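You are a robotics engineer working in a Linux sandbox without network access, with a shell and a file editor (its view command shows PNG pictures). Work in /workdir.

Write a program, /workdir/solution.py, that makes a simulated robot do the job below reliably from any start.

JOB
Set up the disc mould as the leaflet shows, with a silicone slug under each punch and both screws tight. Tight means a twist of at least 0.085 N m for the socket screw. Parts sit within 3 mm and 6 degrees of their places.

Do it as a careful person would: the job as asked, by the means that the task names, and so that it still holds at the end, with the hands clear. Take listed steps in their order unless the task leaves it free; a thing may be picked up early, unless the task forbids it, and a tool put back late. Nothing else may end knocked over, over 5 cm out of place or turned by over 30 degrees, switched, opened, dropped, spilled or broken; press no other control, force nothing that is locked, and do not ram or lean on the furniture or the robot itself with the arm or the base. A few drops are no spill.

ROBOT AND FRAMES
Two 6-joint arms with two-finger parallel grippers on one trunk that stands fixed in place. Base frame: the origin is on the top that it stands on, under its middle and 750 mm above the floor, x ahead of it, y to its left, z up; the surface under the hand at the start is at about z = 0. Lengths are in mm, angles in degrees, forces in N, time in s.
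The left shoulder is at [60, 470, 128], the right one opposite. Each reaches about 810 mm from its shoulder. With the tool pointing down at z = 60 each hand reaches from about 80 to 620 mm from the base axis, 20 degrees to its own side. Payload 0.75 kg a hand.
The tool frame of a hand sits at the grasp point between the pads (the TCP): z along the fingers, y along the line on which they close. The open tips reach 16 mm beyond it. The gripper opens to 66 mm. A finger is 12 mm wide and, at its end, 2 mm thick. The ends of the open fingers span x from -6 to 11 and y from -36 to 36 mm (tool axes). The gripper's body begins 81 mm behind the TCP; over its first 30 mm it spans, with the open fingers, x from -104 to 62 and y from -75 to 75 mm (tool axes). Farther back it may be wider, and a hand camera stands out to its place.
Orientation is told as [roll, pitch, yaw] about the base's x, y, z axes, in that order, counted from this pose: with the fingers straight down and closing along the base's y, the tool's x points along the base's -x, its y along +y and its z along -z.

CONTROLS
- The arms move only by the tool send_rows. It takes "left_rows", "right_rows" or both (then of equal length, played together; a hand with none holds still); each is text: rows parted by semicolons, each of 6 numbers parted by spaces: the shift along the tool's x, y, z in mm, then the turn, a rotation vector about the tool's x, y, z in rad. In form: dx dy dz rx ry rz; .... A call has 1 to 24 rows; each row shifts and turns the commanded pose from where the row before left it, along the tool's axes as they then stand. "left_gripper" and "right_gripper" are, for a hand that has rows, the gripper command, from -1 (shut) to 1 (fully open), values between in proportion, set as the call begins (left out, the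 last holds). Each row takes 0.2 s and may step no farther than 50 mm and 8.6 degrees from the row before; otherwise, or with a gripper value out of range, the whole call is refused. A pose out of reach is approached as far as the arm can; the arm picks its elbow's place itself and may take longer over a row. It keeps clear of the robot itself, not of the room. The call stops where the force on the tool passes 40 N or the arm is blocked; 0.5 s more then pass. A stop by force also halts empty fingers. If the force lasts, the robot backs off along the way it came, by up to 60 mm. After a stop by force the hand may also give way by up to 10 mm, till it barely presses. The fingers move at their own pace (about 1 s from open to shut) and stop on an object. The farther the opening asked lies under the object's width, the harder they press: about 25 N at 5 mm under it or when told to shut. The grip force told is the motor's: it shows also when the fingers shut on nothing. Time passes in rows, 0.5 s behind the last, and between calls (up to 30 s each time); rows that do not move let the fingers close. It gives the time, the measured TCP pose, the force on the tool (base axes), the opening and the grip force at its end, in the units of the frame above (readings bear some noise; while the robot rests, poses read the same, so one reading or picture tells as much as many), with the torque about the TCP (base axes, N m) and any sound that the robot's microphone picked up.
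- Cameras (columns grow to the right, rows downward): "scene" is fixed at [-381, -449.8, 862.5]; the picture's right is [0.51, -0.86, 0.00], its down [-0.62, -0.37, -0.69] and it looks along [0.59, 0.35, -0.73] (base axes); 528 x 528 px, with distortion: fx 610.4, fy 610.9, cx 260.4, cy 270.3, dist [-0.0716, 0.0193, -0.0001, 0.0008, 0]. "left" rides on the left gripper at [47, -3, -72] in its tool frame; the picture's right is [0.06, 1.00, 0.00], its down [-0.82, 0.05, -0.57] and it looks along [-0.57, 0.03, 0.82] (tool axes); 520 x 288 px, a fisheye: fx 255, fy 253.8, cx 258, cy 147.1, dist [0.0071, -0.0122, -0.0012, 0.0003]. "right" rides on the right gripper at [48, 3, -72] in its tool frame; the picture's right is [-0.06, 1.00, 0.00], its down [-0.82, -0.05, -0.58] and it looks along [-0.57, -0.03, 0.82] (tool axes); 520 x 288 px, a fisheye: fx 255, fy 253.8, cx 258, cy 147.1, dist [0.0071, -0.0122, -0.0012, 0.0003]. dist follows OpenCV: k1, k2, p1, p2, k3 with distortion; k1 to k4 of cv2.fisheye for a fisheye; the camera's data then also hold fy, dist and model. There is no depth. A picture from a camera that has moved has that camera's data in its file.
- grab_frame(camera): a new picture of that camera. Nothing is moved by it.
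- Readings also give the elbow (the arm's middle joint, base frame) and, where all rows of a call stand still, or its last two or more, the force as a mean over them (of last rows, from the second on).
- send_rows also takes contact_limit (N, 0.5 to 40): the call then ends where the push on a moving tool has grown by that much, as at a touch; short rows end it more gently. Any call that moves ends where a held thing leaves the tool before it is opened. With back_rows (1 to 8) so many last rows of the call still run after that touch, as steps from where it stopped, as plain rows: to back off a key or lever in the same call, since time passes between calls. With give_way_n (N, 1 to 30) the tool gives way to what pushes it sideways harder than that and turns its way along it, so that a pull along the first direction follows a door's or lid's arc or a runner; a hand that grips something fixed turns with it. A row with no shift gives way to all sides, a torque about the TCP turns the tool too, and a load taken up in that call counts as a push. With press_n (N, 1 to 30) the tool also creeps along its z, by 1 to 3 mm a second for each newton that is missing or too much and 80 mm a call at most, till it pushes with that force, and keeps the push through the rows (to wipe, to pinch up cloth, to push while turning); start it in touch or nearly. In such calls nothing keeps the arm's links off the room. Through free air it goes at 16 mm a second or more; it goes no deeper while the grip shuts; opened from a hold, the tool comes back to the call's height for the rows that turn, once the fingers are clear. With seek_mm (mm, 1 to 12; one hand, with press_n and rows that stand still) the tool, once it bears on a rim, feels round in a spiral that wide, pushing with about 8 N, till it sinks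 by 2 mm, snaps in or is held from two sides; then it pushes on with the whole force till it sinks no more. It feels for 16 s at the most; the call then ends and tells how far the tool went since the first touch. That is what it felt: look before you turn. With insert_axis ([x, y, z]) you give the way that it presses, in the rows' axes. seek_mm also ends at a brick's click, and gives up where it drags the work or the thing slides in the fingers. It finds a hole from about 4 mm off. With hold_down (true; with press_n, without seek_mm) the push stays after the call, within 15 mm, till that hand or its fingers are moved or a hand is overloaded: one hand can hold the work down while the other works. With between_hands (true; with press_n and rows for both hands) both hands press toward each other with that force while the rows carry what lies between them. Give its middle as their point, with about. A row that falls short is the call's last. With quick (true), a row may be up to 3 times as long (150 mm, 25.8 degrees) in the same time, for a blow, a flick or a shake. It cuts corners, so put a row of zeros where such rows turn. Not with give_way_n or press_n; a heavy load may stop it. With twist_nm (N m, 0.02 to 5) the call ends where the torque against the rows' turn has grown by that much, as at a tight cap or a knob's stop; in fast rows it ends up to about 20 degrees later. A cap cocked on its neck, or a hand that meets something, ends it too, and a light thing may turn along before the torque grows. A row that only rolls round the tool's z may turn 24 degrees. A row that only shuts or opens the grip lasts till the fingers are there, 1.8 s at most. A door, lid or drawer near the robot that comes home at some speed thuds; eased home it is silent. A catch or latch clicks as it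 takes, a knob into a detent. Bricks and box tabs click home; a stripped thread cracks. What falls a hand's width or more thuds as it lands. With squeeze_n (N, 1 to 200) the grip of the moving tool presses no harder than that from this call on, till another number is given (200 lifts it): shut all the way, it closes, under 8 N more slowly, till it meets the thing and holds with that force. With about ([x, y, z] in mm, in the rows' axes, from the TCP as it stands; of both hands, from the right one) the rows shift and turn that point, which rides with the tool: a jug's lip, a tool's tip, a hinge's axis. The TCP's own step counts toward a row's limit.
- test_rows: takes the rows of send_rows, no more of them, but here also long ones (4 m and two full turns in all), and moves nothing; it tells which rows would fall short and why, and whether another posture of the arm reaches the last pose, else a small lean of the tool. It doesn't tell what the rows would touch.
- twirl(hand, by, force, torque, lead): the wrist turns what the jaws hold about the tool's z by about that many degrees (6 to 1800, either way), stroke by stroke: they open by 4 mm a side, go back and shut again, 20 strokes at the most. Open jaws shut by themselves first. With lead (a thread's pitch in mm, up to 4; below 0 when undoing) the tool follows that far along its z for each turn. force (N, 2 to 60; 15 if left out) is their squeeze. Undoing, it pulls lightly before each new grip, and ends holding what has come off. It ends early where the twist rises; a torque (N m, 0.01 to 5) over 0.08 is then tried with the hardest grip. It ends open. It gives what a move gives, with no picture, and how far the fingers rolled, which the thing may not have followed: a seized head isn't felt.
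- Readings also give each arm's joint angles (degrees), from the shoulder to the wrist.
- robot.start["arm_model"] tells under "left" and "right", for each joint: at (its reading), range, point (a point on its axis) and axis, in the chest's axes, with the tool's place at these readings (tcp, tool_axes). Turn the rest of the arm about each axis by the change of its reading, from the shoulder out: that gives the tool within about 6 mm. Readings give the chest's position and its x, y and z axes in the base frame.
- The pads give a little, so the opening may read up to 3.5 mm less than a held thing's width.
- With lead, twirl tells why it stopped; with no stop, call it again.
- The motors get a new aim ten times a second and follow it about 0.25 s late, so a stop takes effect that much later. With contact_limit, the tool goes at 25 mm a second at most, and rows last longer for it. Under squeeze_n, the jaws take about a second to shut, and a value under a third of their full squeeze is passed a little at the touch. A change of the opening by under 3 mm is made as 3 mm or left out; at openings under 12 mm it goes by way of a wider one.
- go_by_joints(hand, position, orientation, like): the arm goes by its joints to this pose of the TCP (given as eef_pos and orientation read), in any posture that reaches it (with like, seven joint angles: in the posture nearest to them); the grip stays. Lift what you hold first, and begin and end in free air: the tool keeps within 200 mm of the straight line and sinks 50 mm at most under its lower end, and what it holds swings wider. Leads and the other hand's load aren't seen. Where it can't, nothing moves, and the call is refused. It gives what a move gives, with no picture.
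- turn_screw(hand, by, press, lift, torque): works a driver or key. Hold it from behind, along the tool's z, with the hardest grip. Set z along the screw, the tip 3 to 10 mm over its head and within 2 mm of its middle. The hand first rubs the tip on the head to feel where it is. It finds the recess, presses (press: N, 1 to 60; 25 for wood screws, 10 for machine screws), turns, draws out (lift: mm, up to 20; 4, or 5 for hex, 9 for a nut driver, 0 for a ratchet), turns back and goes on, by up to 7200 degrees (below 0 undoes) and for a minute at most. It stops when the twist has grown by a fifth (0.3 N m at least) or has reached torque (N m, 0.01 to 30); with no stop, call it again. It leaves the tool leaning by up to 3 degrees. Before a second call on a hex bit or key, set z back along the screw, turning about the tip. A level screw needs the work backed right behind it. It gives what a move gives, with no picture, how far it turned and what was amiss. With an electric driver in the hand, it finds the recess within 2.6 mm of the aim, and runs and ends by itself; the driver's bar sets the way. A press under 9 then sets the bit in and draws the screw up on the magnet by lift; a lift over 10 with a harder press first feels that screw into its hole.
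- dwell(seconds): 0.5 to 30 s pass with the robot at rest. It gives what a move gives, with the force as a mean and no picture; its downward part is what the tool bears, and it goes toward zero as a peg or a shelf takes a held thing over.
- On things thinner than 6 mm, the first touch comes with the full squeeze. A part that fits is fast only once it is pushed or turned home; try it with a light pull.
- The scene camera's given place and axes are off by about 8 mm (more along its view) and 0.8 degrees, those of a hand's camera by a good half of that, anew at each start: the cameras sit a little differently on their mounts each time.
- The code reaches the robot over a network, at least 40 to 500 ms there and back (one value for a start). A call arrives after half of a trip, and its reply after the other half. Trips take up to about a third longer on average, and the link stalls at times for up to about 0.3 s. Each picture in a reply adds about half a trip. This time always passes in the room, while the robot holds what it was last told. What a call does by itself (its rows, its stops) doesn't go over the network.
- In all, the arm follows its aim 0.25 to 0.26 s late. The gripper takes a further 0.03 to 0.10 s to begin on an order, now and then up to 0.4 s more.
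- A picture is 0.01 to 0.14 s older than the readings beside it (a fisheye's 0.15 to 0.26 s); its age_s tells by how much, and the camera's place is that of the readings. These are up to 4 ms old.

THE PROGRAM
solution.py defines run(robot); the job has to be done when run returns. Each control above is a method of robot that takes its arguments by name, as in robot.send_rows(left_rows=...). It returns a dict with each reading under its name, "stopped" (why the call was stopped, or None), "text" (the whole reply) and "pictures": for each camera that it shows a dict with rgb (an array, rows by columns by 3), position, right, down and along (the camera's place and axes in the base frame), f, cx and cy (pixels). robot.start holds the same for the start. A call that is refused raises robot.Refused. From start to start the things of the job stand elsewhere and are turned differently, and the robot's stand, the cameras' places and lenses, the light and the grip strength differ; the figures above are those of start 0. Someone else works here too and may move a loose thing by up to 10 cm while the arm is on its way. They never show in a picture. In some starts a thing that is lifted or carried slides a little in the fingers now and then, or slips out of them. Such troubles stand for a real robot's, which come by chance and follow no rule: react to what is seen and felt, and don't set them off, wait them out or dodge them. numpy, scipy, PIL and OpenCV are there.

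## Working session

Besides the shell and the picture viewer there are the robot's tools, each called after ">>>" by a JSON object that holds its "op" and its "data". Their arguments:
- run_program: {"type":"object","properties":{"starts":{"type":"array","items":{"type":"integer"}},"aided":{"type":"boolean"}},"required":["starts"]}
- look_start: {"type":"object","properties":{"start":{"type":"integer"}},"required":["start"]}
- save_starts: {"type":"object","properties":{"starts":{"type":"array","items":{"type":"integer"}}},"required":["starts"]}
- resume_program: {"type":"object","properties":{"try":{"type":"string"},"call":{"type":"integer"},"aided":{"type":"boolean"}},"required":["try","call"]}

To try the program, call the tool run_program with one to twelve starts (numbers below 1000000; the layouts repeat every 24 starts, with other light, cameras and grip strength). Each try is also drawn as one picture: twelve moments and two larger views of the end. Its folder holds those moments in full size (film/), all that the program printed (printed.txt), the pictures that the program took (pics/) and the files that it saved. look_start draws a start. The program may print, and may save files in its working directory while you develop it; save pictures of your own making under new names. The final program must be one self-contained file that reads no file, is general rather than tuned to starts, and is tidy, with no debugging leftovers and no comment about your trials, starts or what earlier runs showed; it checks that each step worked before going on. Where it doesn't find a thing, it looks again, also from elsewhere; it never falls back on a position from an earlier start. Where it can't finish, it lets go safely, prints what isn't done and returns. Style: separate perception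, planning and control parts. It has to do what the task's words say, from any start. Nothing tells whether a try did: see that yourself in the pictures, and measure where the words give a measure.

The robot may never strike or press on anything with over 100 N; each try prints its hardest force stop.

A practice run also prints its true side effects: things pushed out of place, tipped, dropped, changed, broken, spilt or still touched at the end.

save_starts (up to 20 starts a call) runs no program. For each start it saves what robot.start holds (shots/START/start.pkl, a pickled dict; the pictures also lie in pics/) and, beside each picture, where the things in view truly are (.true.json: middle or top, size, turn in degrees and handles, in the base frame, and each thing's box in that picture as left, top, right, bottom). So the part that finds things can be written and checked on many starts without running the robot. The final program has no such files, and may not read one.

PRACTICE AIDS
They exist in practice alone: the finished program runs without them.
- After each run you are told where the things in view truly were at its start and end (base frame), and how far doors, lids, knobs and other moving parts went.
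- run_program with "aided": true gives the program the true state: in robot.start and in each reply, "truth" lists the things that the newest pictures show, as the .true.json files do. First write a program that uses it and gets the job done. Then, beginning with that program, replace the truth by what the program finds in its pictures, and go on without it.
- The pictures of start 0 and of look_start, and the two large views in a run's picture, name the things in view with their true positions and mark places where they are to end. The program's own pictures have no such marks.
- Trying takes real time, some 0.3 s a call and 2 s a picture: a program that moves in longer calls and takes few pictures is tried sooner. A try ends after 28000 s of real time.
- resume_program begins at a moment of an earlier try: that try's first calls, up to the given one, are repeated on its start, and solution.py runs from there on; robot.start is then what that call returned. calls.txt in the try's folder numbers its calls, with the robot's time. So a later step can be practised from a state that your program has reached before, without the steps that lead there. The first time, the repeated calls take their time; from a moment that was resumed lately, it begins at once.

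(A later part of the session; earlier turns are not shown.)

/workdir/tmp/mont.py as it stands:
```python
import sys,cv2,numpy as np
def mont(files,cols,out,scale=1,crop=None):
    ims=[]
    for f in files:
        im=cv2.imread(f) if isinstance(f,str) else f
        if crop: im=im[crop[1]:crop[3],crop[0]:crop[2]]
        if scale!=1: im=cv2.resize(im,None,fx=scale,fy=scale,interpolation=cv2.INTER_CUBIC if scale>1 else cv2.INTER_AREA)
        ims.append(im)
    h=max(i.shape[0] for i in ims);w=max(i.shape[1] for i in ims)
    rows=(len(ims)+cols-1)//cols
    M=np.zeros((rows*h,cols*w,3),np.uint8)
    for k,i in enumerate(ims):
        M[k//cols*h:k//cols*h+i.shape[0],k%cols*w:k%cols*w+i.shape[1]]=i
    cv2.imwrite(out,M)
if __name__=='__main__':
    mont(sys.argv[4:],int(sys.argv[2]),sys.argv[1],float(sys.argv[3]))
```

View /workdir/tmp/a.png

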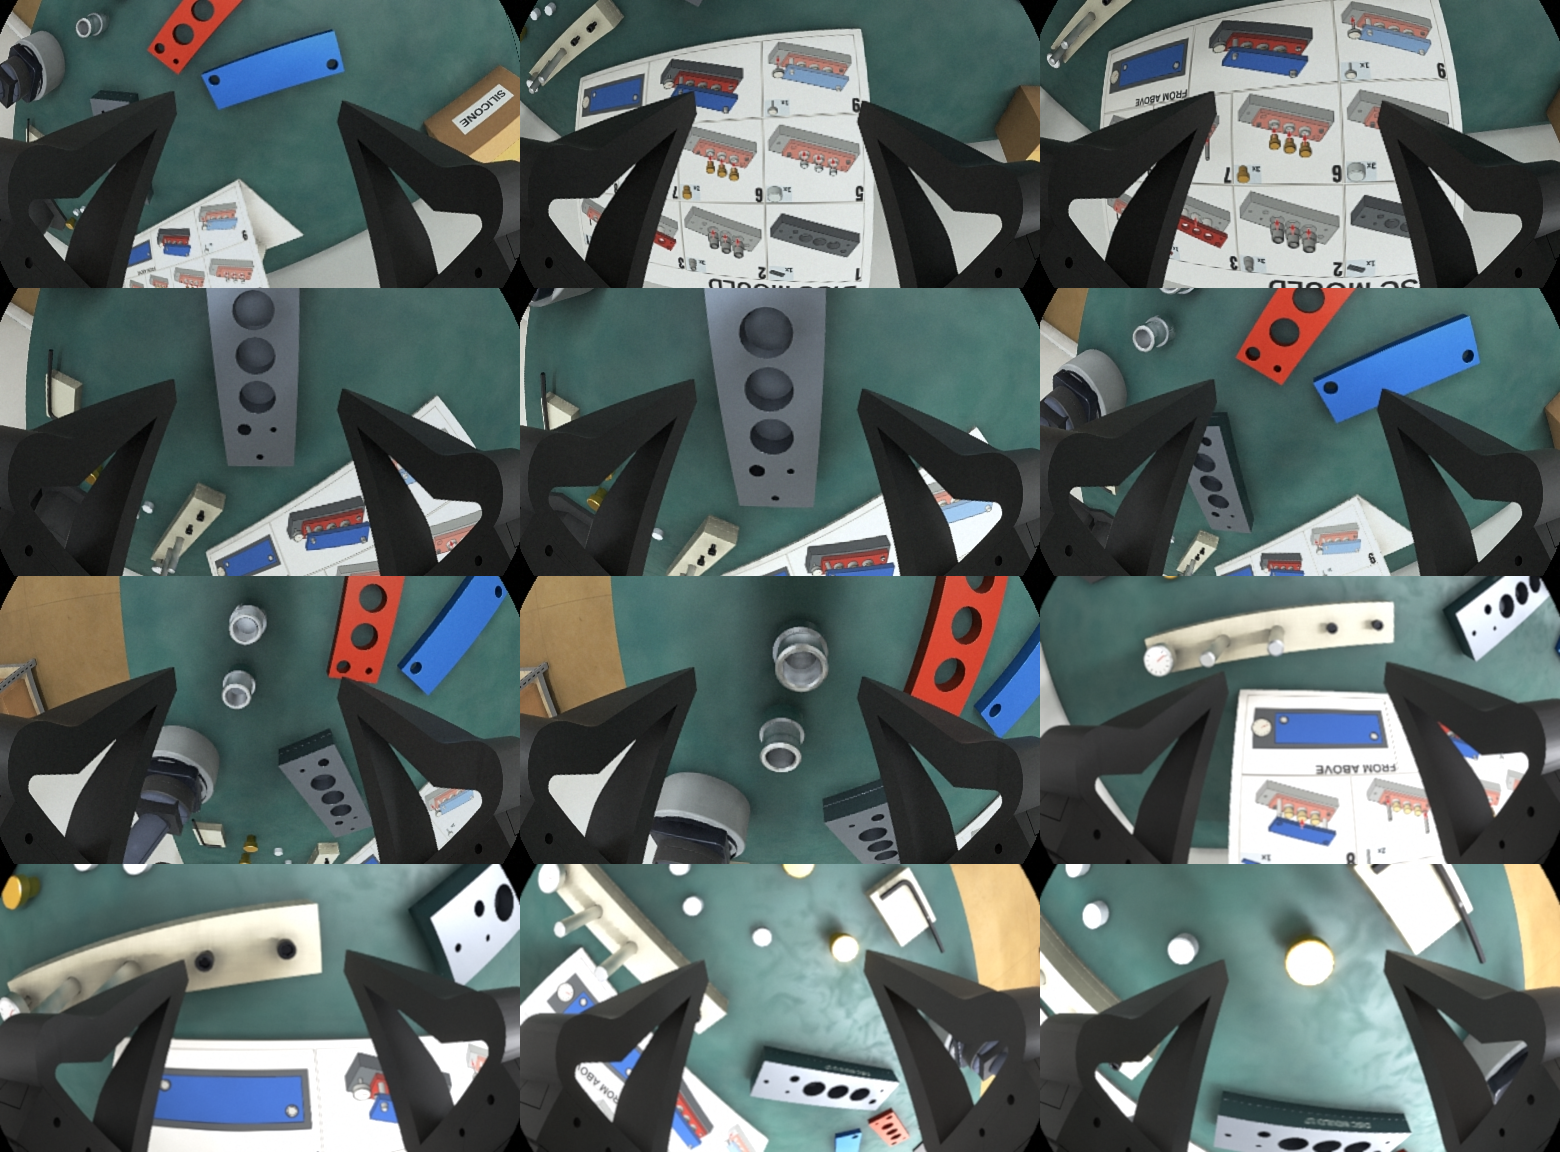

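View /workdir/tmp/b.png

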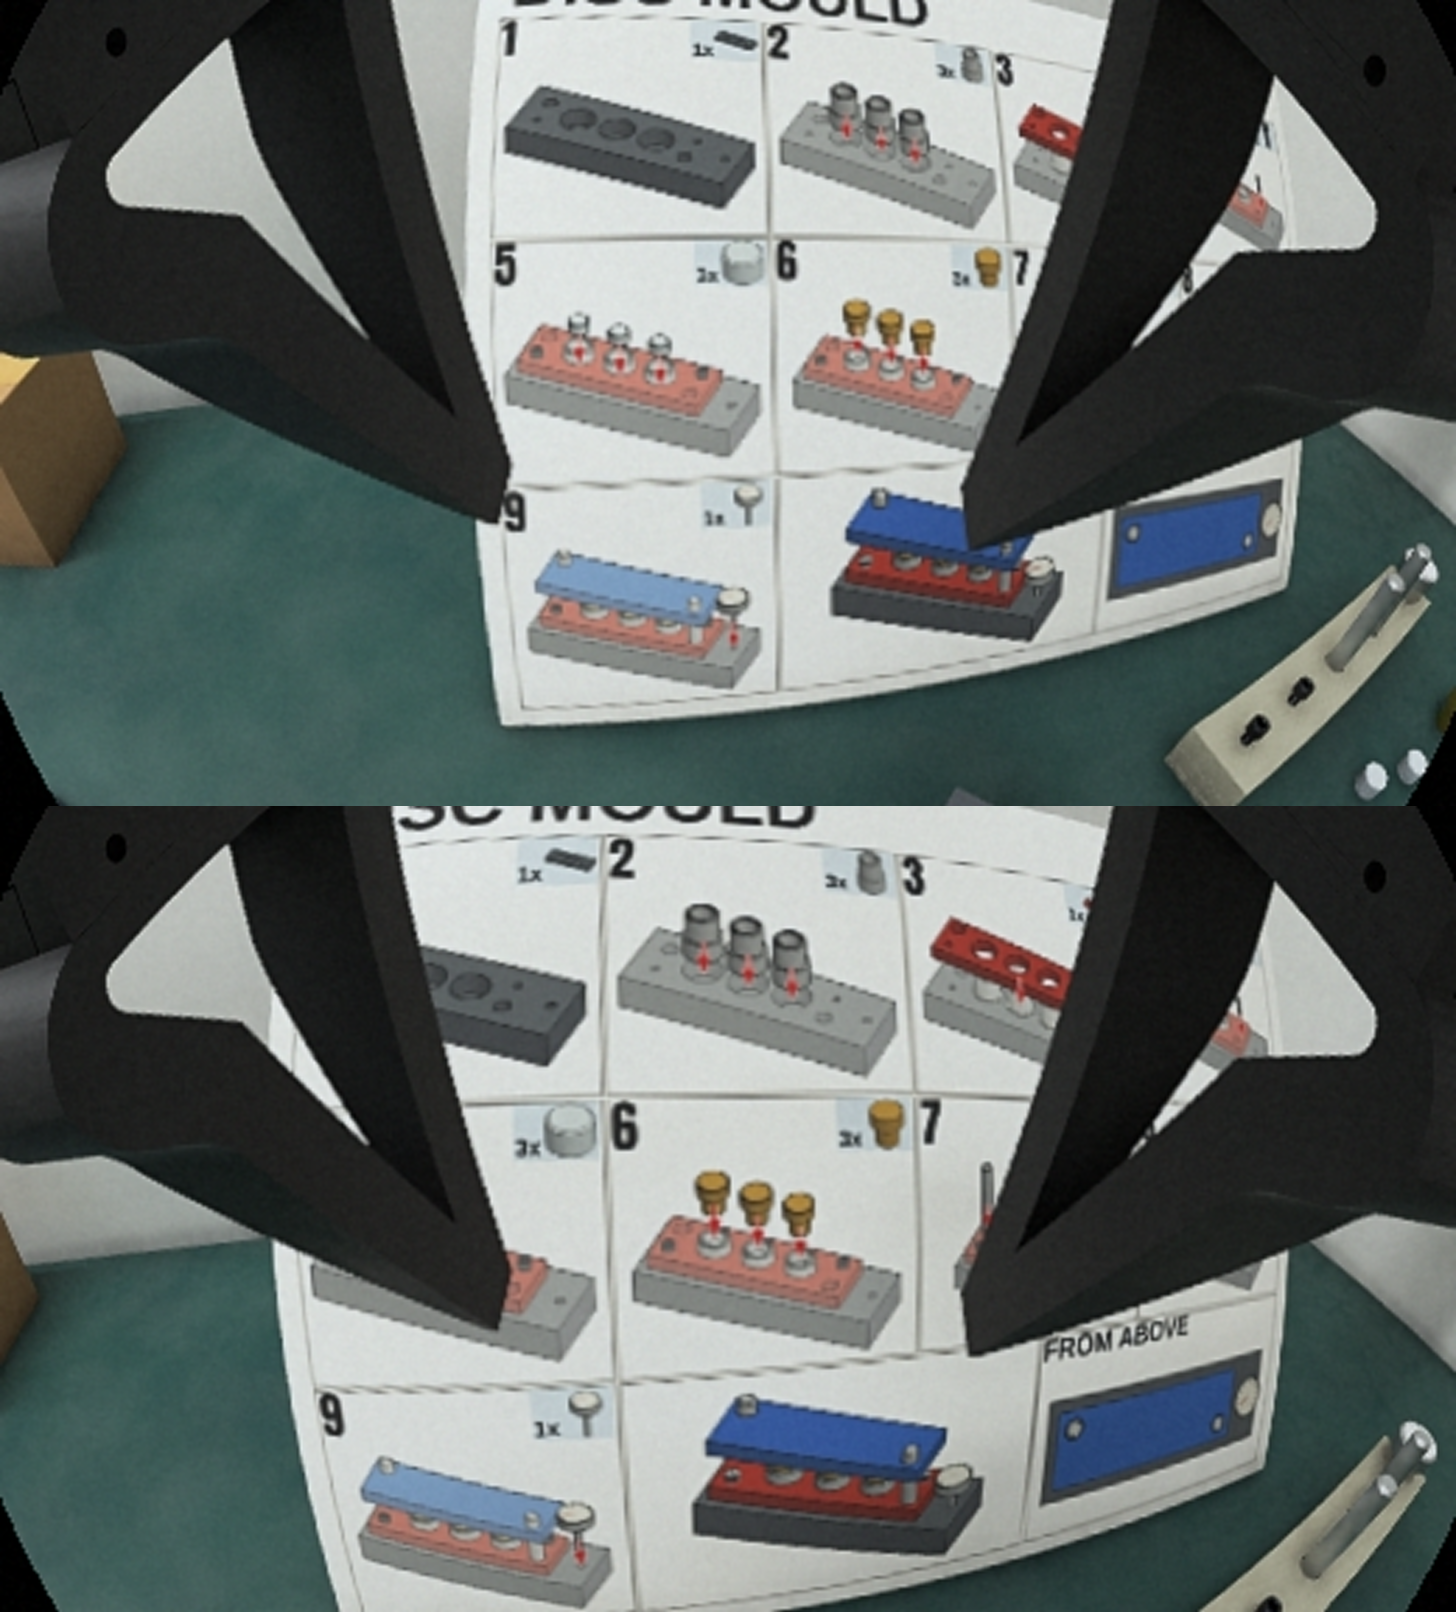

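```bash
cd /workdir; cat > dev/util.py <<'E'
import pickle,sys,cv2,numpy as np,json,glob
from scipy.spatial.transform import Rotation as Rot
from scipy.optimize import least_squares
sys.path.insert(0,'/workdir/tmp')
from mont import mont
np.set_printoptions(precision=2,suppress=True,linewidth=200)
R0=np.diag([-1.,1,-1])
def R_of(rpy): return Rot.from_euler('xyz',rpy,degrees=True).as_matrix()@R0
def proj(p,X):
    X=np.atleast_2d(X);r=np.hypot(X[:,0],X[:,1])+1e-9;t=np.arctan2(r,X[:,2]);k=p['dist']
    d=t*(1+k[0]*t**2+k[1]*t**4+k[2]*t**6+k[3]*t**8)/r
    return np.c_[p['cx']+p['f']*d*X[:,0],p['cy']+p['fy']*d*X[:,1]]
def rays(p,uv):
    uv=np.atleast_2d(uv).astype(float);a=(uv[:,0]-p['cx'])/p['f'];b=(uv[:,1]-p['cy'])/p['fy'];d=np.hypot(a,b)+1e-9;t=d.copy();k=p['dist']
    for i in range(6): t=d/(1+k[0]*t**2+k[1]*t**4+k[2]*t**6+k[3]*t**8)
    return np.c_[np.sin(t)*a/d,np.sin(t)*b/d,np.cos(t)]
def camRT(p):
    return Rot.from_matrix(np.c_[p['right'],p['down'],p['along']]).as_matrix(),np.array(p['position'],float)
def zoom(rgb,box,s,grid=10,gain=1):
    im=cv2.resize(np.ascontiguousarray(rgb[box[1]:box[3],box[0]:box[2],::-1]),None,fx=s,fy=s,interpolation=cv2.INTER_CUBIC)
    if gain!=1: im=(255*(im/255.)**(1/gain)).astype(np.uint8)
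    if grid:
      for x in range(-(-box[0]//grid)*grid,box[2],grid):
        X=int((x-box[0]+.5)*s);cv2.line(im,(X,0),(X,8),(0,255,255));cv2.putText(im,str(x),(X-10,20),0,.35,(0,255,255))
      for y in range(-(-box[1]//grid)*grid,box[3],grid):
        Y=int((y-box[1]+.5)*s);cv2.line(im,(0,Y),(8,Y),(0,255,255));cv2.putText(im,str(y),(10,Y+4),0,.35,(0,255,255))
    return im
E
cat > dev/base1.py <<'E'
import pickle, time, os
import numpy as np
from scipy.spatial.transform import Rotation as Rot
np.set_printoptions(precision=1, suppress=True, linewidth=200)
R0=np.diag([-1.,1,-1])
def R_of(rpy): return Rot.from_euler('xyz',rpy,degrees=True).as_matrix()@R0
def rpy_of(R): return Rot.from_matrix(R@R0).as_euler('xyz',degrees=True)
LOG=[]
class Arm:
    def __init__(s,robot,h):
        s.robot=robot;s.h=h;s.r=robot.start;s.cp,s.cR=s.pose()
        s.sh=np.array([60,470 if h=='left' else -470,128.])
    def pose(s): return np.array(s.r[s.h+'_eef_pos']),R_of(s.r[s.h+'_orientation'])
    def send(s,rows,grip=None,tag='',**k):
        rows=np.round(np.array(rows,float),5)
        a={s.h+'_rows':'; '.join(' '.join('%.5f'%v for v in r) for r in rows)}
        if grip is not None:a[s.h+'_gripper']=grip
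        s.r=s.robot.send_rows(**a,**k)
        for r in rows:
            s.cp=s.cp+s.cR@r[:3];s.cR=s.cR@Rot.from_rotvec(r[3:]).as_matrix()
        LOG.append(dict(kind='move',tag=tag,h=s.h,r=s.r,cp=s.cp,cR=s.cR,rows=rows))
        s.show(tag)
        return s.r
    def show(s,tag):
        r=s.r;h=s.h
        print(tag,r['clock'],r[h+'_eef_pos'],r[h+'_orientation'],'cmd',s.cp,'F',r[h+'_ft_force'],'gap',r[h+'_finger_gap'],r[h+'_gripper_force'],r['stopped'])
    def goto(s,p,R,step=30,grip=None,tag='goto',hold=0,**k):
        p0,Ra=s.cp,s.cR;p=np.array(p,float)
        rv=Rot.from_matrix(Ra.T@R).as_rotvec()
        n=int(max(1,np.ceil(np.linalg.norm(p-p0)/step),np.ceil(np.degrees(np.linalg.norm(rv))/8.4)))
        rows=[];Rc=Ra
        for i in range(n):
            rows.append(np.r_[Rc.T@(p-p0)/n,rv/n]);Rc=Rc@Rot.from_rotvec(rv/n).as_matrix()
        rows+=[np.zeros(6)]*hold
        for i in range(0,len(rows),24): s.send(rows[i:i+24],grip,tag=tag,**k)
    def pic(s,tag,cam=None):
        r=s.robot.grab_frame(camera=cam or s.h);LOG.append(dict(kind='pic',tag=tag,h=s.h,r=s.r,pic=r['pictures'][cam or s.h],truth=r.get('truth'),cp=s.cp,cR=s.cR));return r
    def azim(s,p): return np.degrees(np.arctan2(p[1]-s.sh[1],p[0]-s.sh[0]))
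def save(robot): pickle.dump(dict(log=LOG,start=robot.start),open('log.pkl','wb'))
def truth(robot,name): return [t for t in robot.start['truth'] if t['name']==name]
E
cat dev/base1.py > solution.py; cat >> solution.py <<'E'
def run(robot):
    L=Arm(robot,'left');R=Arm(robot,'right')
    rng=np.random.default_rng(1)
    b=np.array(truth(robot,'mould bolster')[0]['centre'])
    try:
        L.goto([250,330,200],R_of([0,0,-40]))
        R.goto([250,-330,200],R_of([0,0,40]))
        for A,sg in ((L,1),(R,-1)):
            A.goto([200,sg*390,130],R_of([0,0,-sg*20]))
            for g in (1,0.5,0,-0.5,-1,1):
                A.send([[0]*6]*3,grip=g,tag='grip');A.pic('fingers')
            A.goto([200,sg*250,150],R_of([0,0,-sg*60]))
            for i in range(22):
                z=rng.uniform(60,150)
                yaw=A.azim(b)+rng.uniform(-40,40)+(sg*70 if i>=14 else 0)
                lean=rng.uniform(-5,25)
                az=np.radians(A.azim(b));rad=np.array([np.cos(az),np.sin(az),0])
                Rt=Rot.from_rotvec(np.radians(lean)*np.cross(rad,[0,0,1])).as_matrix()@R_of([0,0,yaw])
                look=Rt@np.array([-.35,0,1]);p=b+[rng.uniform(-15,15),rng.uniform(-15,15),14]-look*(z-28)/-look[2]-Rt@[20,0,0];p[2]=z
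                d=np.hypot(*(p-Rt[:,2]*200-A.sh)[:2])
                if d>545:p-=rad*(d-545)
                A.goto(p,Rt,hold=1);A.pic('bol')
            A.goto([250,sg*330,200],R_of([0,0,-sg*40]))
    finally: save(robot)
E
```

```text
(no output)
```

>>> {"op": "run_program", "data": {"starts": [0,1,5,8], "aided": true}}

```text
start 0: the program ran to its end; ended at 146 s after 120 calls; force stops 0; side effects: none; picture: runs/004_start0/film.png
truly, at the start (base frame, mm): mould bolster middle [206.0, -31.0, 14.0], turned -53.0 degrees; cavity insert middle [71.0, 120.0, 20.0], turned -108.0 degrees; silicone slug middle [161.0, -240.0, 6.0], turned -119.0 degrees; brass punch middle [105.0, -194.0, 14.0], turned -66.0 degrees; cavity insert middle [74.0, 179.0, 20.0], turned -60.0 degrees; silicone slug middle [193.0, -302.0, 6.0], turned -57.0 degrees; brass punch middle [99.0, -280.0, 14.0], turned -79.0 degrees; silicone slug middle [179.0, -339.0, 6.0], turned -87.0 degrees; brass punch middle [178.0, -400.0, 14.0], turned -81.0 degrees; retainer plate middle [176.0, 216.0, 6.0], turned -89.0 degrees; press plate middle [280.0, 218.0, 6.0], turned -115.0 degrees; guide pillar middle [257.0, -312.0, 44.0], turned -88.0 degrees; guide pillar middle [259.0, -362.0, 44.0], turned -88.0 degrees; stem thermometer middle [262.0, -420.0, 28.0], turned -88.0 degrees; socket screw middle [253.0, -222.0, 26.0], turned -88.0 degrees; socket screw middle [255.0, -264.0, 26.0], turned -88.0 degrees
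truly, at the end (base frame, mm): mould bolster middle [206.0, -31.0, 14.0], turned -53.0 degrees; cavity insert middle [71.0, 120.0, 20.0], turned -108.0 degrees; silicone slug middle [161.0, -240.0, 6.0], turned -119.0 degrees; brass punch middle [105.0, -194.0, 14.0], turned -66.0 degrees; silicone slug middle [193.0, -302.0, 6.0], turned -57.0 degrees; brass punch middle [99.0, -280.0, 14.0], turned -79.0 degrees; silicone slug middle [179.0, -339.0, 6.0], turned -87.0 degrees; brass punch middle [178.0, -400.0, 14.0], turned -81.0 degrees; retainer plate middle [176.0, 216.0, 6.0], turned -89.0 degrees; press plate middle [280.0, 218.0, 6.0], turned -115.0 degrees; guide pillar middle [257.0, -312.0, 44.0], turned -88.0 degrees; guide pillar middle [259.0, -362.0, 44.0], turned -88.0 degrees; stem thermometer middle [262.0, -420.0, 28.0], turned -88.0 degrees; socket screw middle [253.0, -222.0, 26.0], turned -88.0 degrees; socket screw middle [255.0, -264.0, 26.0], turned -88.0 degrees; pin holder middle [257.0, -322.0, 13.0], turned -88.0 degrees
gap 66.0 0.1 None
goto 95.7 [212.4, -34.3, 62.1] [0.4, -6.2, 61.7] cmd [210.8 -34.8  71.6] F [4.3, 11.4, -2.4] gap 66.0 0.0 None
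goto 98.2 [195.4, -74.3, 105.8] [-8.0, -13.4, 99.8] cmd [195.4 -72.9 112.8] F [2.5, 9.2, 0.4] gap 66.0 0.0 None
goto 101.2 [196.8, -42.9, 91.6] [-0.3, -1.1, 40.7] cmd [196.9 -39.7  93.1] F [-3.0, -8.0, -1.4] gap 66.0 0.1 None
goto 103.8 [203.6, -59.4, 80.5] [-3.1, -22.6, 78.5] cmd [202.8 -59.2  88.2] F [3.7, 9.5, -1.5] gap 66.0 0.0 None
goto 105.6 [192.9, -97.6, 123.0] [-3.6, -21.6, 80.4] cmd [192.4 -99.4 128.3] F [2.6, 8.8, -0.2] gap 66.0 0.1 None
goto 107.9 [199.4, -28.4, 65.4] [-0.8, -1.2, 70.7] cmd [196.7 -25.8  66.9] F [-3.1, -10.4, -0.7] gap 66.0 0.1 None
goto 110.0 [181.5, -93.3, 124.4] [4.5, -16.3, 54.8] cmd [182.4 -94.6 130.7] F [4.1, 8.2, 0.1] gap 66.0 0.1 None
goto 111.9 [202.3, -72.7, 142.6] [0.2, -3.4, 63.8] cmd [203.8 -70.3 146.8] F [-3.2, -9.1, -2.2] gap 66.0 0.1 None
goto 113.9 [183.6, -45.6, 124.4] [2.1, -5.8, 46.7] cmd [183.2 -43.7 126. ] F [-0.4, -3.7, 0.7] gap 66.0 0.0 None
goto 116.9 [209.7, -52.4, 88.1] [-8.0, -9.4, 110.0] cmd [208.3 -52.5  95.1] F [4.1, 11.8, -0.7] gap 66.0 0.1 None
goto 119.5 [187.2, -50.6, 80.6] [2.8, -21.8, 62.8] cmd [184.7 -50.5  87.8] F [2.9, 8.6, -0.8] gap 66.0 0.0 None
goto 121.5 [185.1, -80.1, 116.0] [1.9, -12.5, 60.7] cmd [184.1 -77.5 128.2] F [0.4, 0.9, -5.9] gap 66.0 0.1 None
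goto 123.7 [210.1, -57.7, 103.1] [5.3, -7.5, 32.8] cmd [208.3 -55.5 105.3] F [-2.5, -8.1, -0.8] gap 66.0 0.1 None
goto 126.0 [204.8, -48.7, 125.1] [0.9, -0.8, -2.8] cmd [202.6 -46.8 127.3] F [-1.3, -9.2, -2.4] gap 66.0 0.1 None
goto 128.7 [216.1, -30.2, 88.9] [1.1, -2.6, 41.7] cmd [214.7 -31.4  87.3] F [-1.3, 0.3, 3.0] gap 66.0 0.0 None
goto 130.9 [195.8, -58.6, 122.4] [4.1, -2.8, 12.1] cmd [193.3 -59.2 132.5] F [3.6, 8.5, -1.5] gap 66.0 0.0 None
goto 132.9 [186.7, -50.0, 98.4] [8.9, -1.9, -8.5] cmd [185.3 -49.8 100.2] F [0.8, 3.6, 2.5] gap 66.0 0.0 None
goto 134.7 [189.9, -45.4, 102.7] [17.1, -3.7, -7.6] cmd [189.  -45.8 110.6] F [2.3, 9.9, -0.7] gap 66.0 0.0 None
goto 136.8 [198.6, -49.4, 124.0] [2.6, -1.9, 9.9] cmd [198.  -46.9 125.9] F [-2.6, -9.4, -1.4] gap 66.0 0.1 None
goto 139.1 [215.5, -33.4, 69.7] [5.7, -9.6, 38.2] cmd [215.8 -34.6  66.8] F [0.1, 2.0, 4.2] gap 66.0 0.1 None
goto 142.3 [202.8, -25.0, 112.0] [0.1, -0.6, -35.1] cmd [202.5 -23.7 115. ] F [-3.7, -11.2, -2.7] gap 66.0 0.1 None
goto 145.8 [250.5, -328.3, 201.3] [-0.3, 0.1, 39.8] cmd [ 250. -330.  200.] F [5.9, 4.1, 1.8] gap 66.0 0.0 None

start 1: the program ran to its end; ended at 119 s after 120 calls; force stops 0; side effects: none; picture: runs/004_start1/film.png
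truly, at the start (base frame, mm): mould bolster middle [148.0, -19.0, 14.0], turned -93.0 degrees; cavity insert middle [8.0, 84.0, 20.0], turned -85.0 degrees; silicone slug middle [157.0, -190.0, 6.0], turned -99.0 degrees; brass punch middle [65.0, -106.0, 14.0], turned -105.0 degrees; cavity insert middle [-27.0, 186.0, 20.0], turned -94.0 degrees; silicone slug middle [218.0, -118.0, 6.0], turned -94.0 degrees; brass punch middle [92.0, -222.0, 14.0], turned -58.0 degrees; cavity insert middle [72.0, 352.0, 20.0], turned -115.0 degrees; silicone slug middle [146.0, -276.0, 6.0], turned -98.0 degrees; brass punch middle [78.0, -315.0, 14.0], turned -102.0 degrees; retainer plate middle [86.0, 232.0, 6.0], turned -106.0 degrees; press plate middle [195.0, 223.0, 6.0], turned -107.0 degrees; guide pillar middle [221.0, -258.0, 44.0], turned -94.0 degrees; guide pillar middle [217.0, -308.0, 44.0], turned -94.0 degrees; stem thermometer middle [213.0, -366.0, 28.0], turned -94.0 degrees; socket screw middle [224.0, -210.0, 26.0], turned -94.0 degrees
truly, at the end (base frame, mm): mould bolster middle [148.0, -19.0, 14.0], turned -93.0 degrees; cavity insert middle [8.0, 84.0, 20.0], turned -85.0 degrees; silicone slug middle [157.0, -190.0, 6.0], turned -99.0 degrees; brass punch middle [65.0, -106.0, 14.0], turned -105.0 degrees; cavity insert middle [-27.0, 186.0, 20.0], turned -94.0 degrees; silicone slug middle [218.0, -118.0, 6.0], turned -94.0 degrees; brass punch middle [92.0, -222.0, 14.0], turned -58.0 degrees; cavity insert middle [72.0, 352.0, 20.0], turned -115.0 degrees; silicone slug middle [146.0, -276.0, 6.0], turned -98.0 degrees; brass punch middle [78.0, -315.0, 14.0], turned -102.0 degrees; retainer plate middle [86.0, 232.0, 6.0], turned -106.0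 degrees; press plate middle [195.0, 223.0, 6.0], turned -107.0 degrees; guide pillar middle [221.0, -258.0, 44.0], turned -94.0 degrees; guide pillar middle [217.0, -308.0, 44.0], turned -94.0 degrees; stem thermometer middle [213.0, -366.0, 28.0], turned -94.0 degrees; socket screw middle [227.0, -169.0, 26.0], turned -94.0 degrees
None
goto 78.5 [287.0, -131.4, 62.2] [0.7, -3.9, 41.1] cmd [153.2 -22.8  71.6] F [5.2, 7.4, -1.2] gap 66.0 0.1 None
goto 80.4 [261.2, -158.1, 107.7] [-6.2, -11.7, 79.0] cmd [142.6 -61.4 112.8] F [5.8, 7.9, -0.8] gap 66.0 0.0 None
goto 82.9 [271.3, -129.2, 90.0] [-1.1, 1.7, 20.6] cmd [139.3 -28.   93.1] F [-4.5, -6.0, -0.9] gap 66.0 0.1 None
goto 85.1 [271.2, -150.7, 82.1] [-2.3, -20.2, 58.0] cmd [149.6 -48.3  88.2] F [3.2, 7.8, -1.5] gap 66.0 0.0 None
goto 86.5 [249.9, -181.8, 126.1] [-2.6, -19.4, 59.7] cmd [143.3 -89.3 128.3] F [4.1, 7.2, -1.6] gap 66.0 0.0 None
goto 88.4 [277.5, -118.4, 64.0] [0.0, 1.4, 50.6] cmd [138.1 -13.6  66.9] F [-4.4, -7.0, -0.8] gap 66.0 0.1 None
goto 90.2 [239.4, -174.6, 127.8] [4.3, -13.8, 34.5] cmd [131.4 -85.3 130.7] F [5.0, 6.9, 0.9] gap 66.0 0.1 None
goto 91.7 [265.9, -160.6, 144.6] [0.2, -1.1, 43.5] cmd [149.5 -59.7 146.8] F [-4.7, -6.8, -1.4] gap 66.0 0.1 None
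goto 93.3 [259.6, -130.2, 123.0] [1.6, -3.1, 26.7] cmd [128.3 -33.4 126. ] F [-3.9, -7.2, -0.3] gap 66.0 0.0 None
goto 95.8 [278.2, -145.6, 87.1] [-6.2, -7.8, 89.9] cmd [153.1 -40.8  95.1] F [5.1, 8.0, -0.1] gap 66.0 0.0 None
goto 98.0 [259.7, -135.7, 81.7] [3.1, -19.1, 42.8] cmd [131.1 -39.8  87.8] F [5.2, 8.1, -1.5] gap 66.0 0.0 None
goto 99.3 [246.0, -160.4, 119.0] [1.7, -10.0, 40.7] cmd [131.8 -67.5 128.2] F [0.7, 1.4, -5.4] gap 66.0 0.0 None
goto 101.0 [274.8, -150.3, 102.8] [4.3, -5.5, 13.1] cmd [152.7 -44.8 105.3] F [-4.2, -5.9, -1.1] gap 66.0 0.1 None
goto 103.0 [273.6, -138.6, 124.2] [-1.5, 0.6, -22.8] cmd [144.9 -36.8 127.3] F [-3.8, -7.0, -2.1] gap 66.0 0.1 None
goto 105.2 [291.7, -128.4, 86.3] [0.1, 0.1, 21.4] cmd [157.2 -19.6  87.3] F [-0.3, -0.8, 2.8] gap 66.0 0.2 None
goto 107.0 [263.6, -144.0, 125.9] [2.3, -1.0, -8.2] cmd [137.3 -49.7 132.5] F [3.6, 8.5, -0.7] gap 66.0 0.1 None
goto 108.5 [259.9, -131.6, 101.7] [6.6, -0.6, -28.8] cmd [128.7 -38.9 100.2] F [0.5, 1.3, 4.9] gap 66.0 0.0 None
goto 109.8 [264.1, -132.1, 102.8] [14.7, -2.6, -27.9] cmd [134.4 -36.2 110.6] F [5.0, 8.2, -0.3] gap 66.0 0.0 None
goto 111.4 [269.2, -136.5, 122.5] [0.8, -0.2, -10.2] cmd [141.2 -36.9 125.9] F [-4.1, -6.8, -2.1] gap 66.0 0.1 None
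goto 113.2 [291.6, -131.8, 66.7] [5.0, -7.2, 18.2] cmd [158.3 -22.4  66.8] F [1.2, 1.3, 4.4] gap 66.0 0.0 None
goto 115.9 [283.5, -118.1, 111.0] [-2.4, -0.8, -55.5] cmd [143.9 -12.8 115. ] F [-3.6, -6.5, -0.6] gap 66.0 0.0 None
goto 119.1 [236.7, -441.8, 208.3] [-0.9, 2.6, 12.5] cmd [ 250. -330.  200.] F [3.4, 0.1, -0.2] gap 66.0 0.0 None

start 5: the program ran to its end; ended at 158 s after 120 calls; force stops 0; side effects: none; picture: runs/004_start5/film.png
truly, at the start (base frame, mm): mould bolster middle [213.0, -67.0, 14.0], turned -90.0 degrees; cavity insert middle [22.0, 91.0, 20.0], turned -124.0 degrees; silicone slug middle [145.0, -238.0, 6.0], turned -62.0 degrees; brass punch middle [103.0, -121.0, 14.0], turned -52.0 degrees; cavity insert middle [-11.0, 182.0, 20.0], turned -65.0 degrees; silicone slug middle [221.0, -193.0, 6.0], turned -94.0 degrees; brass punch middle [134.0, -293.0, 14.0], turned -110.0 degrees; cavity insert middle [52.0, 248.0, 20.0], turned -63.0 degrees; silicone slug middle [243.0, -278.0, 6.0], turned -123.0 degrees; brass punch middle [82.0, -339.0, 14.0], turned -85.0 degrees; retainer plate middle [160.0, 132.0, 6.0], turned -77.0 degrees; press plate middle [295.0, 213.0, 6.0], turned -67.0 degrees; guide pillar middle [295.0, -250.0, 44.0], turned -88.0 degrees; guide pillar middle [297.0, -300.0, 44.0], turned -88.0 degrees; stem thermometer middle [299.0, -358.0, 28.0], turned -88.0 degrees; socket screw middle [292.0, -160.0, 26.0], turned -88.0 degrees
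truly, at the end (base frame, mm): mould bolster middle [213.0, -67.0, 14.0], turned -90.0 degrees; cavity insert middle [22.0, 91.0, 20.0], turned -124.0 degrees; silicone slug middle [145.0, -238.0, 6.0], turned -62.0 degrees; brass punch middle [103.0, -121.0, 14.0], turned -52.0 degrees; cavity insert middle [-11.0, 182.0, 20.0], turned -65.0 degrees; silicone slug middle [221.0, -193.0, 6.0], turned -94.0 degrees; brass punch middle [134.0, -293.0, 14.0], turned -110.0 degrees; cavity insert middle [52.0, 248.0, 20.0], turned -63.0 degrees; silicone slug middle [243.0, -278.0, 6.0], turned -123.0 degrees; brass punch middle [82.0, -339.0, 14.0], turned -85.0 degrees; retainer plate middle [160.0, 132.0, 6.0], turned -77.0 degrees; press plate middle [295.0, 213.0, 6.0], turned -67.0 degrees; guide pillar middle [295.0, -250.0, 44.0], turned -88.0 degrees; guide pillar middle [297.0, -300.0, 44.0], turned -88.0 degrees; stem thermometer middle [299.0, -358.0, 28.0], turned -88.0 degrees; socket screw middle [292.0, -160.0, 26.0], turned -88.0 degrees
103.9 [219.3, -71.6, 62.4] [0.4, -6.3, 59.3] cmd [217.7 -70.7  71.6] F [4.4, 10.7, -1.1] gap 66.0 0.1 None
goto 106.6 [203.6, -108.0, 106.8] [-7.9, -13.6, 97.5] cmd [ 200.7 -108.6  112.8] F [3.4, 9.1, 0.3] gap 66.0 0.1 None
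goto 109.8 [204.0, -78.4, 89.6] [-0.4, -0.8, 38.5] cmd [203.8 -75.5  93.1] F [-4.3, -8.5, -2.7] gap 66.0 0.1 None
goto 112.6 [209.5, -95.1, 81.9] [-3.4, -22.6, 76.3] cmd [208.3 -94.7  88.2] F [2.3, 9.6, -0.6] gap 66.0 0.1 None
goto 114.7 [196.2, -134.0, 124.0] [-3.5, -21.7, 77.7] cmd [ 196.6 -134.5  128.3] F [2.6, 8.1, -0.9] gap 66.0 0.0 None
goto 117.1 [205.9, -66.6, 63.5] [-0.7, -1.2, 68.4] cmd [204.  -61.9  66.9] F [-2.8, -9.1, -1.5] gap 66.0 0.0 None
goto 119.5 [189.0, -130.1, 125.3] [4.3, -16.6, 52.5] cmd [ 187.2 -129.6  130.7] F [2.7, 9.5, 0.6] gap 66.0 0.1 None
goto 121.7 [210.2, -108.0, 143.5] [0.1, -3.6, 61.4] cmd [ 209.6 -105.8  146.8] F [-3.3, -8.0, -1.9] gap 66.0 0.0 None
goto 123.9 [192.5, -79.9, 125.8] [2.3, -6.2, 44.3] cmd [189.3 -79.1 126. ] F [-1.3, -2.9, 1.8] gap 66.0 0.0 None
goto 127.1 [215.7, -88.6, 88.3] [-8.5, -9.5, 108.1] cmd [214.4 -88.4  95.1] F [3.2, 8.4, -0.2] gap 66.0 0.1 None
goto 129.9 [192.6, -86.7, 81.5] [2.9, -21.9, 60.4] cmd [190.2 -85.9  87.8] F [3.9, 8.9, -0.2] gap 66.0 0.3 None
goto 131.9 [189.3, -116.4, 118.3] [1.8, -12.7, 58.5] cmd [ 189.3 -112.7  128.2] F [0.5, -0.4, -5.9] gap 66.0 0.0 None
goto 134.4 [213.8, -94.8, 101.6] [5.4, -7.6, 30.6] cmd [214.6 -91.  105.3] F [-3.1, -8.5, -1.8] gap 66.0 0.0 None
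goto 137.0 [210.7, -85.6, 123.9] [0.7, -0.8, -5.2] cmd [209.6 -82.2 127.3] F [-2.7, -8.8, -2.6] gap 66.0 0.1 None
goto 139.8 [222.9, -67.6, 88.3] [0.9, -2.7, 38.8] cmd [221.5 -67.3  87.3] F [0.2, 2.1, 3.6] gap 66.0 0.1 None
goto 142.2 [203.2, -93.0, 125.0] [4.1, -3.1, 9.5] cmd [199.7 -94.3 132.5] F [5.0, 9.5, 0.5] gap 66.0 0.1 None
goto 144.5 [193.3, -85.3, 100.3] [8.9, -2.2, -11.1] cmd [191.8 -85.4 100.2] F [2.4, 3.3, 3.2] gap 66.0 0.0 None
goto 146.5 [196.0, -80.3, 102.7] [17.0, -3.9, -10.2] cmd [194.9 -81.  110.6] F [2.9, 10.0, -0.5] gap 66.0 0.0 None
goto 148.7 [204.3, -83.9, 122.8] [2.6, -1.8, 7.3] cmd [204.7 -82.2 125.9] F [-3.4, -9.0, -3.4] gap 66.0 0.0 None
goto 151.1 [223.9, -70.4, 69.2] [5.6, -9.7, 35.9] cmd [222.6 -70.7  66.8] F [-0.3, 0.6, 3.8] gap 66.0 0.0 None
goto 154.5 [211.2, -63.0, 112.2] [0.3, -0.4, -37.7] cmd [209.7 -59.3 115. ] F [-4.2, -9.3, -2.3] gap 66.0 0.0 None
goto 157.9 [253.1, -328.1, 199.0] [-0.1, -0.1, 39.9] cmd [ 250. -330.  200.] F [5.3, 2.9, 1.8] gap 66.0 0.1 None

start 8: the program ran to its end; ended at 127 s after 120 calls; force stops 0; side effects: none; picture: runs/004_start8/film.png
truly, at the start (base frame, mm): mould bolster middle [166.0, 29.0, 14.0], turned -88.0 degrees; cavity insert middle [72.0, 83.0, 20.0], turned -127.0 degrees; silicone slug middle [159.0, -158.0, 6.0], turned -95.0 degrees; brass punch middle [117.0, -122.0, 14.0], turned -71.0 degrees; cavity insert middle [67.0, 200.0, 20.0], turned -122.0 degrees; silicone slug middle [141.0, -219.0, 6.0], turned -97.0 degrees; brass punch middle [196.0, -113.0, 14.0], turned -75.0 degrees; cavity insert middle [59.0, 322.0, 20.0], turned -52.0 degrees; silicone slug middle [95.0, -170.0, 6.0], turned -93.0 degrees; brass punch middle [99.0, -269.0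, 14.0], turned -71.0 degrees; retainer plate middle [135.0, 280.0, 6.0], turned -94.0 degrees; press plate middle [252.0, 267.0, 6.0], turned -92.0 degrees; guide pillar middle [297.0, -271.0, 44.0], turned -91.0 degrees; guide pillar middle [296.0, -321.0, 44.0], turned -91.0 degrees; stem thermometer middle [295.0, -379.0, 28.0], turned -91.0 degrees; socket screw middle [298.0, -181.0, 26.0], turned -91.0 degrees
truly, at the end (base frame, mm): mould bolster middle [166.0, 29.0, 14.0], turned -88.0 degrees; cavity insert middle [72.0, 83.0, 20.0], turned -127.0 degrees; silicone slug middle [159.0, -158.0, 6.0], turned -95.0 degrees; brass punch middle [117.0, -122.0, 14.0], turned -71.0 degrees; cavity insert middle [67.0, 200.0, 20.0], turned -122.0 degrees; silicone slug middle [141.0, -219.0, 6.0], turned -97.0 degrees; brass punch middle [196.0, -113.0, 14.0], turned -75.0 degrees; cavity insert middle [59.0, 322.0, 20.0], turned -52.0 degrees; silicone slug middle [95.0, -170.0, 6.0], turned -93.0 degrees; brass punch middle [99.0, -269.0, 14.0], turned -71.0 degrees; retainer plate middle [135.0, 280.0, 6.0], turned -94.0 degrees; press plate middle [252.0, 267.0, 6.0], turned -92.0 degrees; guide pillar middle [297.0, -271.0, 44.0], turned -91.0 degrees; guide pillar middle [296.0, -321.0, 44.0], turned -91.0 degrees; stem thermometer middle [295.0, -379.0, 28.0], turned -91.0 degrees; pin holder middle [297.0, -281.0, 13.0], turned -91.0 degrees
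.0 None
goto 82.8 [332.4, -108.9, 49.3] [0.9, -3.8, 37.5] cmd [171.1  25.2  71.6] F [7.0, 9.3, -2.1] gap 66.0 0.2 None
goto 84.9 [305.3, -135.0, 95.5] [-5.9, -11.9, 75.6] cmd [159.9 -13.4 112.8] F [6.4, 7.2, -1.4] gap 66.0 0.0 None
goto 87.6 [317.1, -105.8, 81.1] [-0.7, 1.2, 17.2] cmd [157.3  20.1  93.1] F [-5.0, -8.0, -1.0] gap 66.0 0.1 None
goto 89.9 [315.8, -127.8, 70.4] [-2.1, -20.2, 54.3] cmd [167.   -0.2  88.2] F [4.9, 7.5, -3.2] gap 66.0 0.0 None
goto 91.4 [294.0, -157.7, 114.2] [-2.5, -19.2, 56.0] cmd [160.2 -41.1 128.3] F [5.2, 8.0, -1.9] gap 66.0 0.0 None
goto 93.3 [324.0, -94.8, 55.1] [0.4, 1.2, 47.4] cmd [156.2  34.3  66.9] F [-5.5, -7.2, -0.5] gap 66.0 0.1 None
goto 95.2 [284.8, -149.0, 116.2] [4.8, -14.0, 31.2] cmd [148.5 -37.  130.7] F [4.9, 7.5, -0.2] gap 66.0 0.0 None
goto 96.7 [311.5, -137.4, 135.1] [0.6, -1.1, 40.3] cmd [167.  -11.6 146.8] F [-5.0, -6.4, -2.5] gap 66.0 0.0 None
goto 98.5 [305.0, -104.9, 113.8] [1.9, -3.3, 23.1] cmd [145.9  14.8 126. ] F [-3.3, -6.9, -0.3] gap 66.0 0.0 None
goto 101.2 [322.7, -122.4, 75.2] [-5.9, -8.0, 86.4] cmd [170.8   7.2  95.1] F [5.9, 8.1, -1.5] gap 66.0 0.1 None
goto 103.7 [304.6, -111.8, 69.2] [3.3, -19.1, 39.2] cmd [148.5   8.4  87.8] F [5.5, 8.1, -1.9] gap 66.0 0.0 None
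goto 105.2 [290.3, -136.0, 108.1] [1.9, -10.4, 36.9] cmd [149.  -19.3 128.2] F [0.8, 2.2, -5.4] gap 66.0 0.0 None
goto 107.0 [319.0, -126.8, 93.5] [4.8, -5.3, 9.6] cmd [170.4   3.3 105.3] F [-5.0, -6.2, -0.7] gap 66.0 0.1 None
goto 109.1 [320.0, -116.1, 114.9] [-1.4, 0.5, -26.2] cmd [162.9  11.4 127.3] F [-4.4, -7.6, -1.5] gap 66.0 0.0 None
goto 111.4 [337.0, -104.4, 77.8] [0.5, -0.2, 17.7] cmd [175.1  28.4  87.3] F [-0.3, 0.2, 3.3] gap 66.0 0.1 None
goto 113.5 [308.8, -119.9, 113.5] [2.1, -0.9, -11.5] cmd [155.   -1.4 132.5] F [6.9, 9.5, -0.8] gap 66.0 0.1 None
goto 115.2 [304.3, -107.9, 90.9] [6.8, -0.6, -32.2] cmd [146.5   9.2 100.2] F [1.0, 0.9, 3.0] gap 66.0 0.0 None
goto 116.8 [309.5, -108.1, 92.3] [14.8, -2.6, -31.2] cmd [152.   12.1 110.6] F [6.3, 8.8, -1.0] gap 66.0 0.2 None
goto 118.7 [314.2, -113.7, 114.5] [1.1, -0.1, -13.8] cmd [159.1  11.3 125.9] F [-4.2, -6.6, -1.9] gap 66.0 0.1 None
goto 120.6 [335.5, -109.3, 57.0] [5.2, -7.2, 14.8] cmd [176.3  25.6  66.8] F [0.0, 1.0, 4.0] gap 66.0 0.0 None
goto 123.6 [330.7, -95.3, 101.6] [-2.1, -0.6, -59.0] cmd [162.   35.3 115. ] F [-4.4, -6.7, -0.9] gap 66.0 0.1 None
goto 127.1 [230.0, -448.9, 200.2] [-0.7, 2.2, 10.0] cmd [ 250. -330.  200.] F [5.0, 0.7, 2.4] gap 66.0 0.2 None
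```

```bash
cd /workdir; ls runs
```

```text
003_start0
004_start0
004_start1
004_start5
004_start8
```

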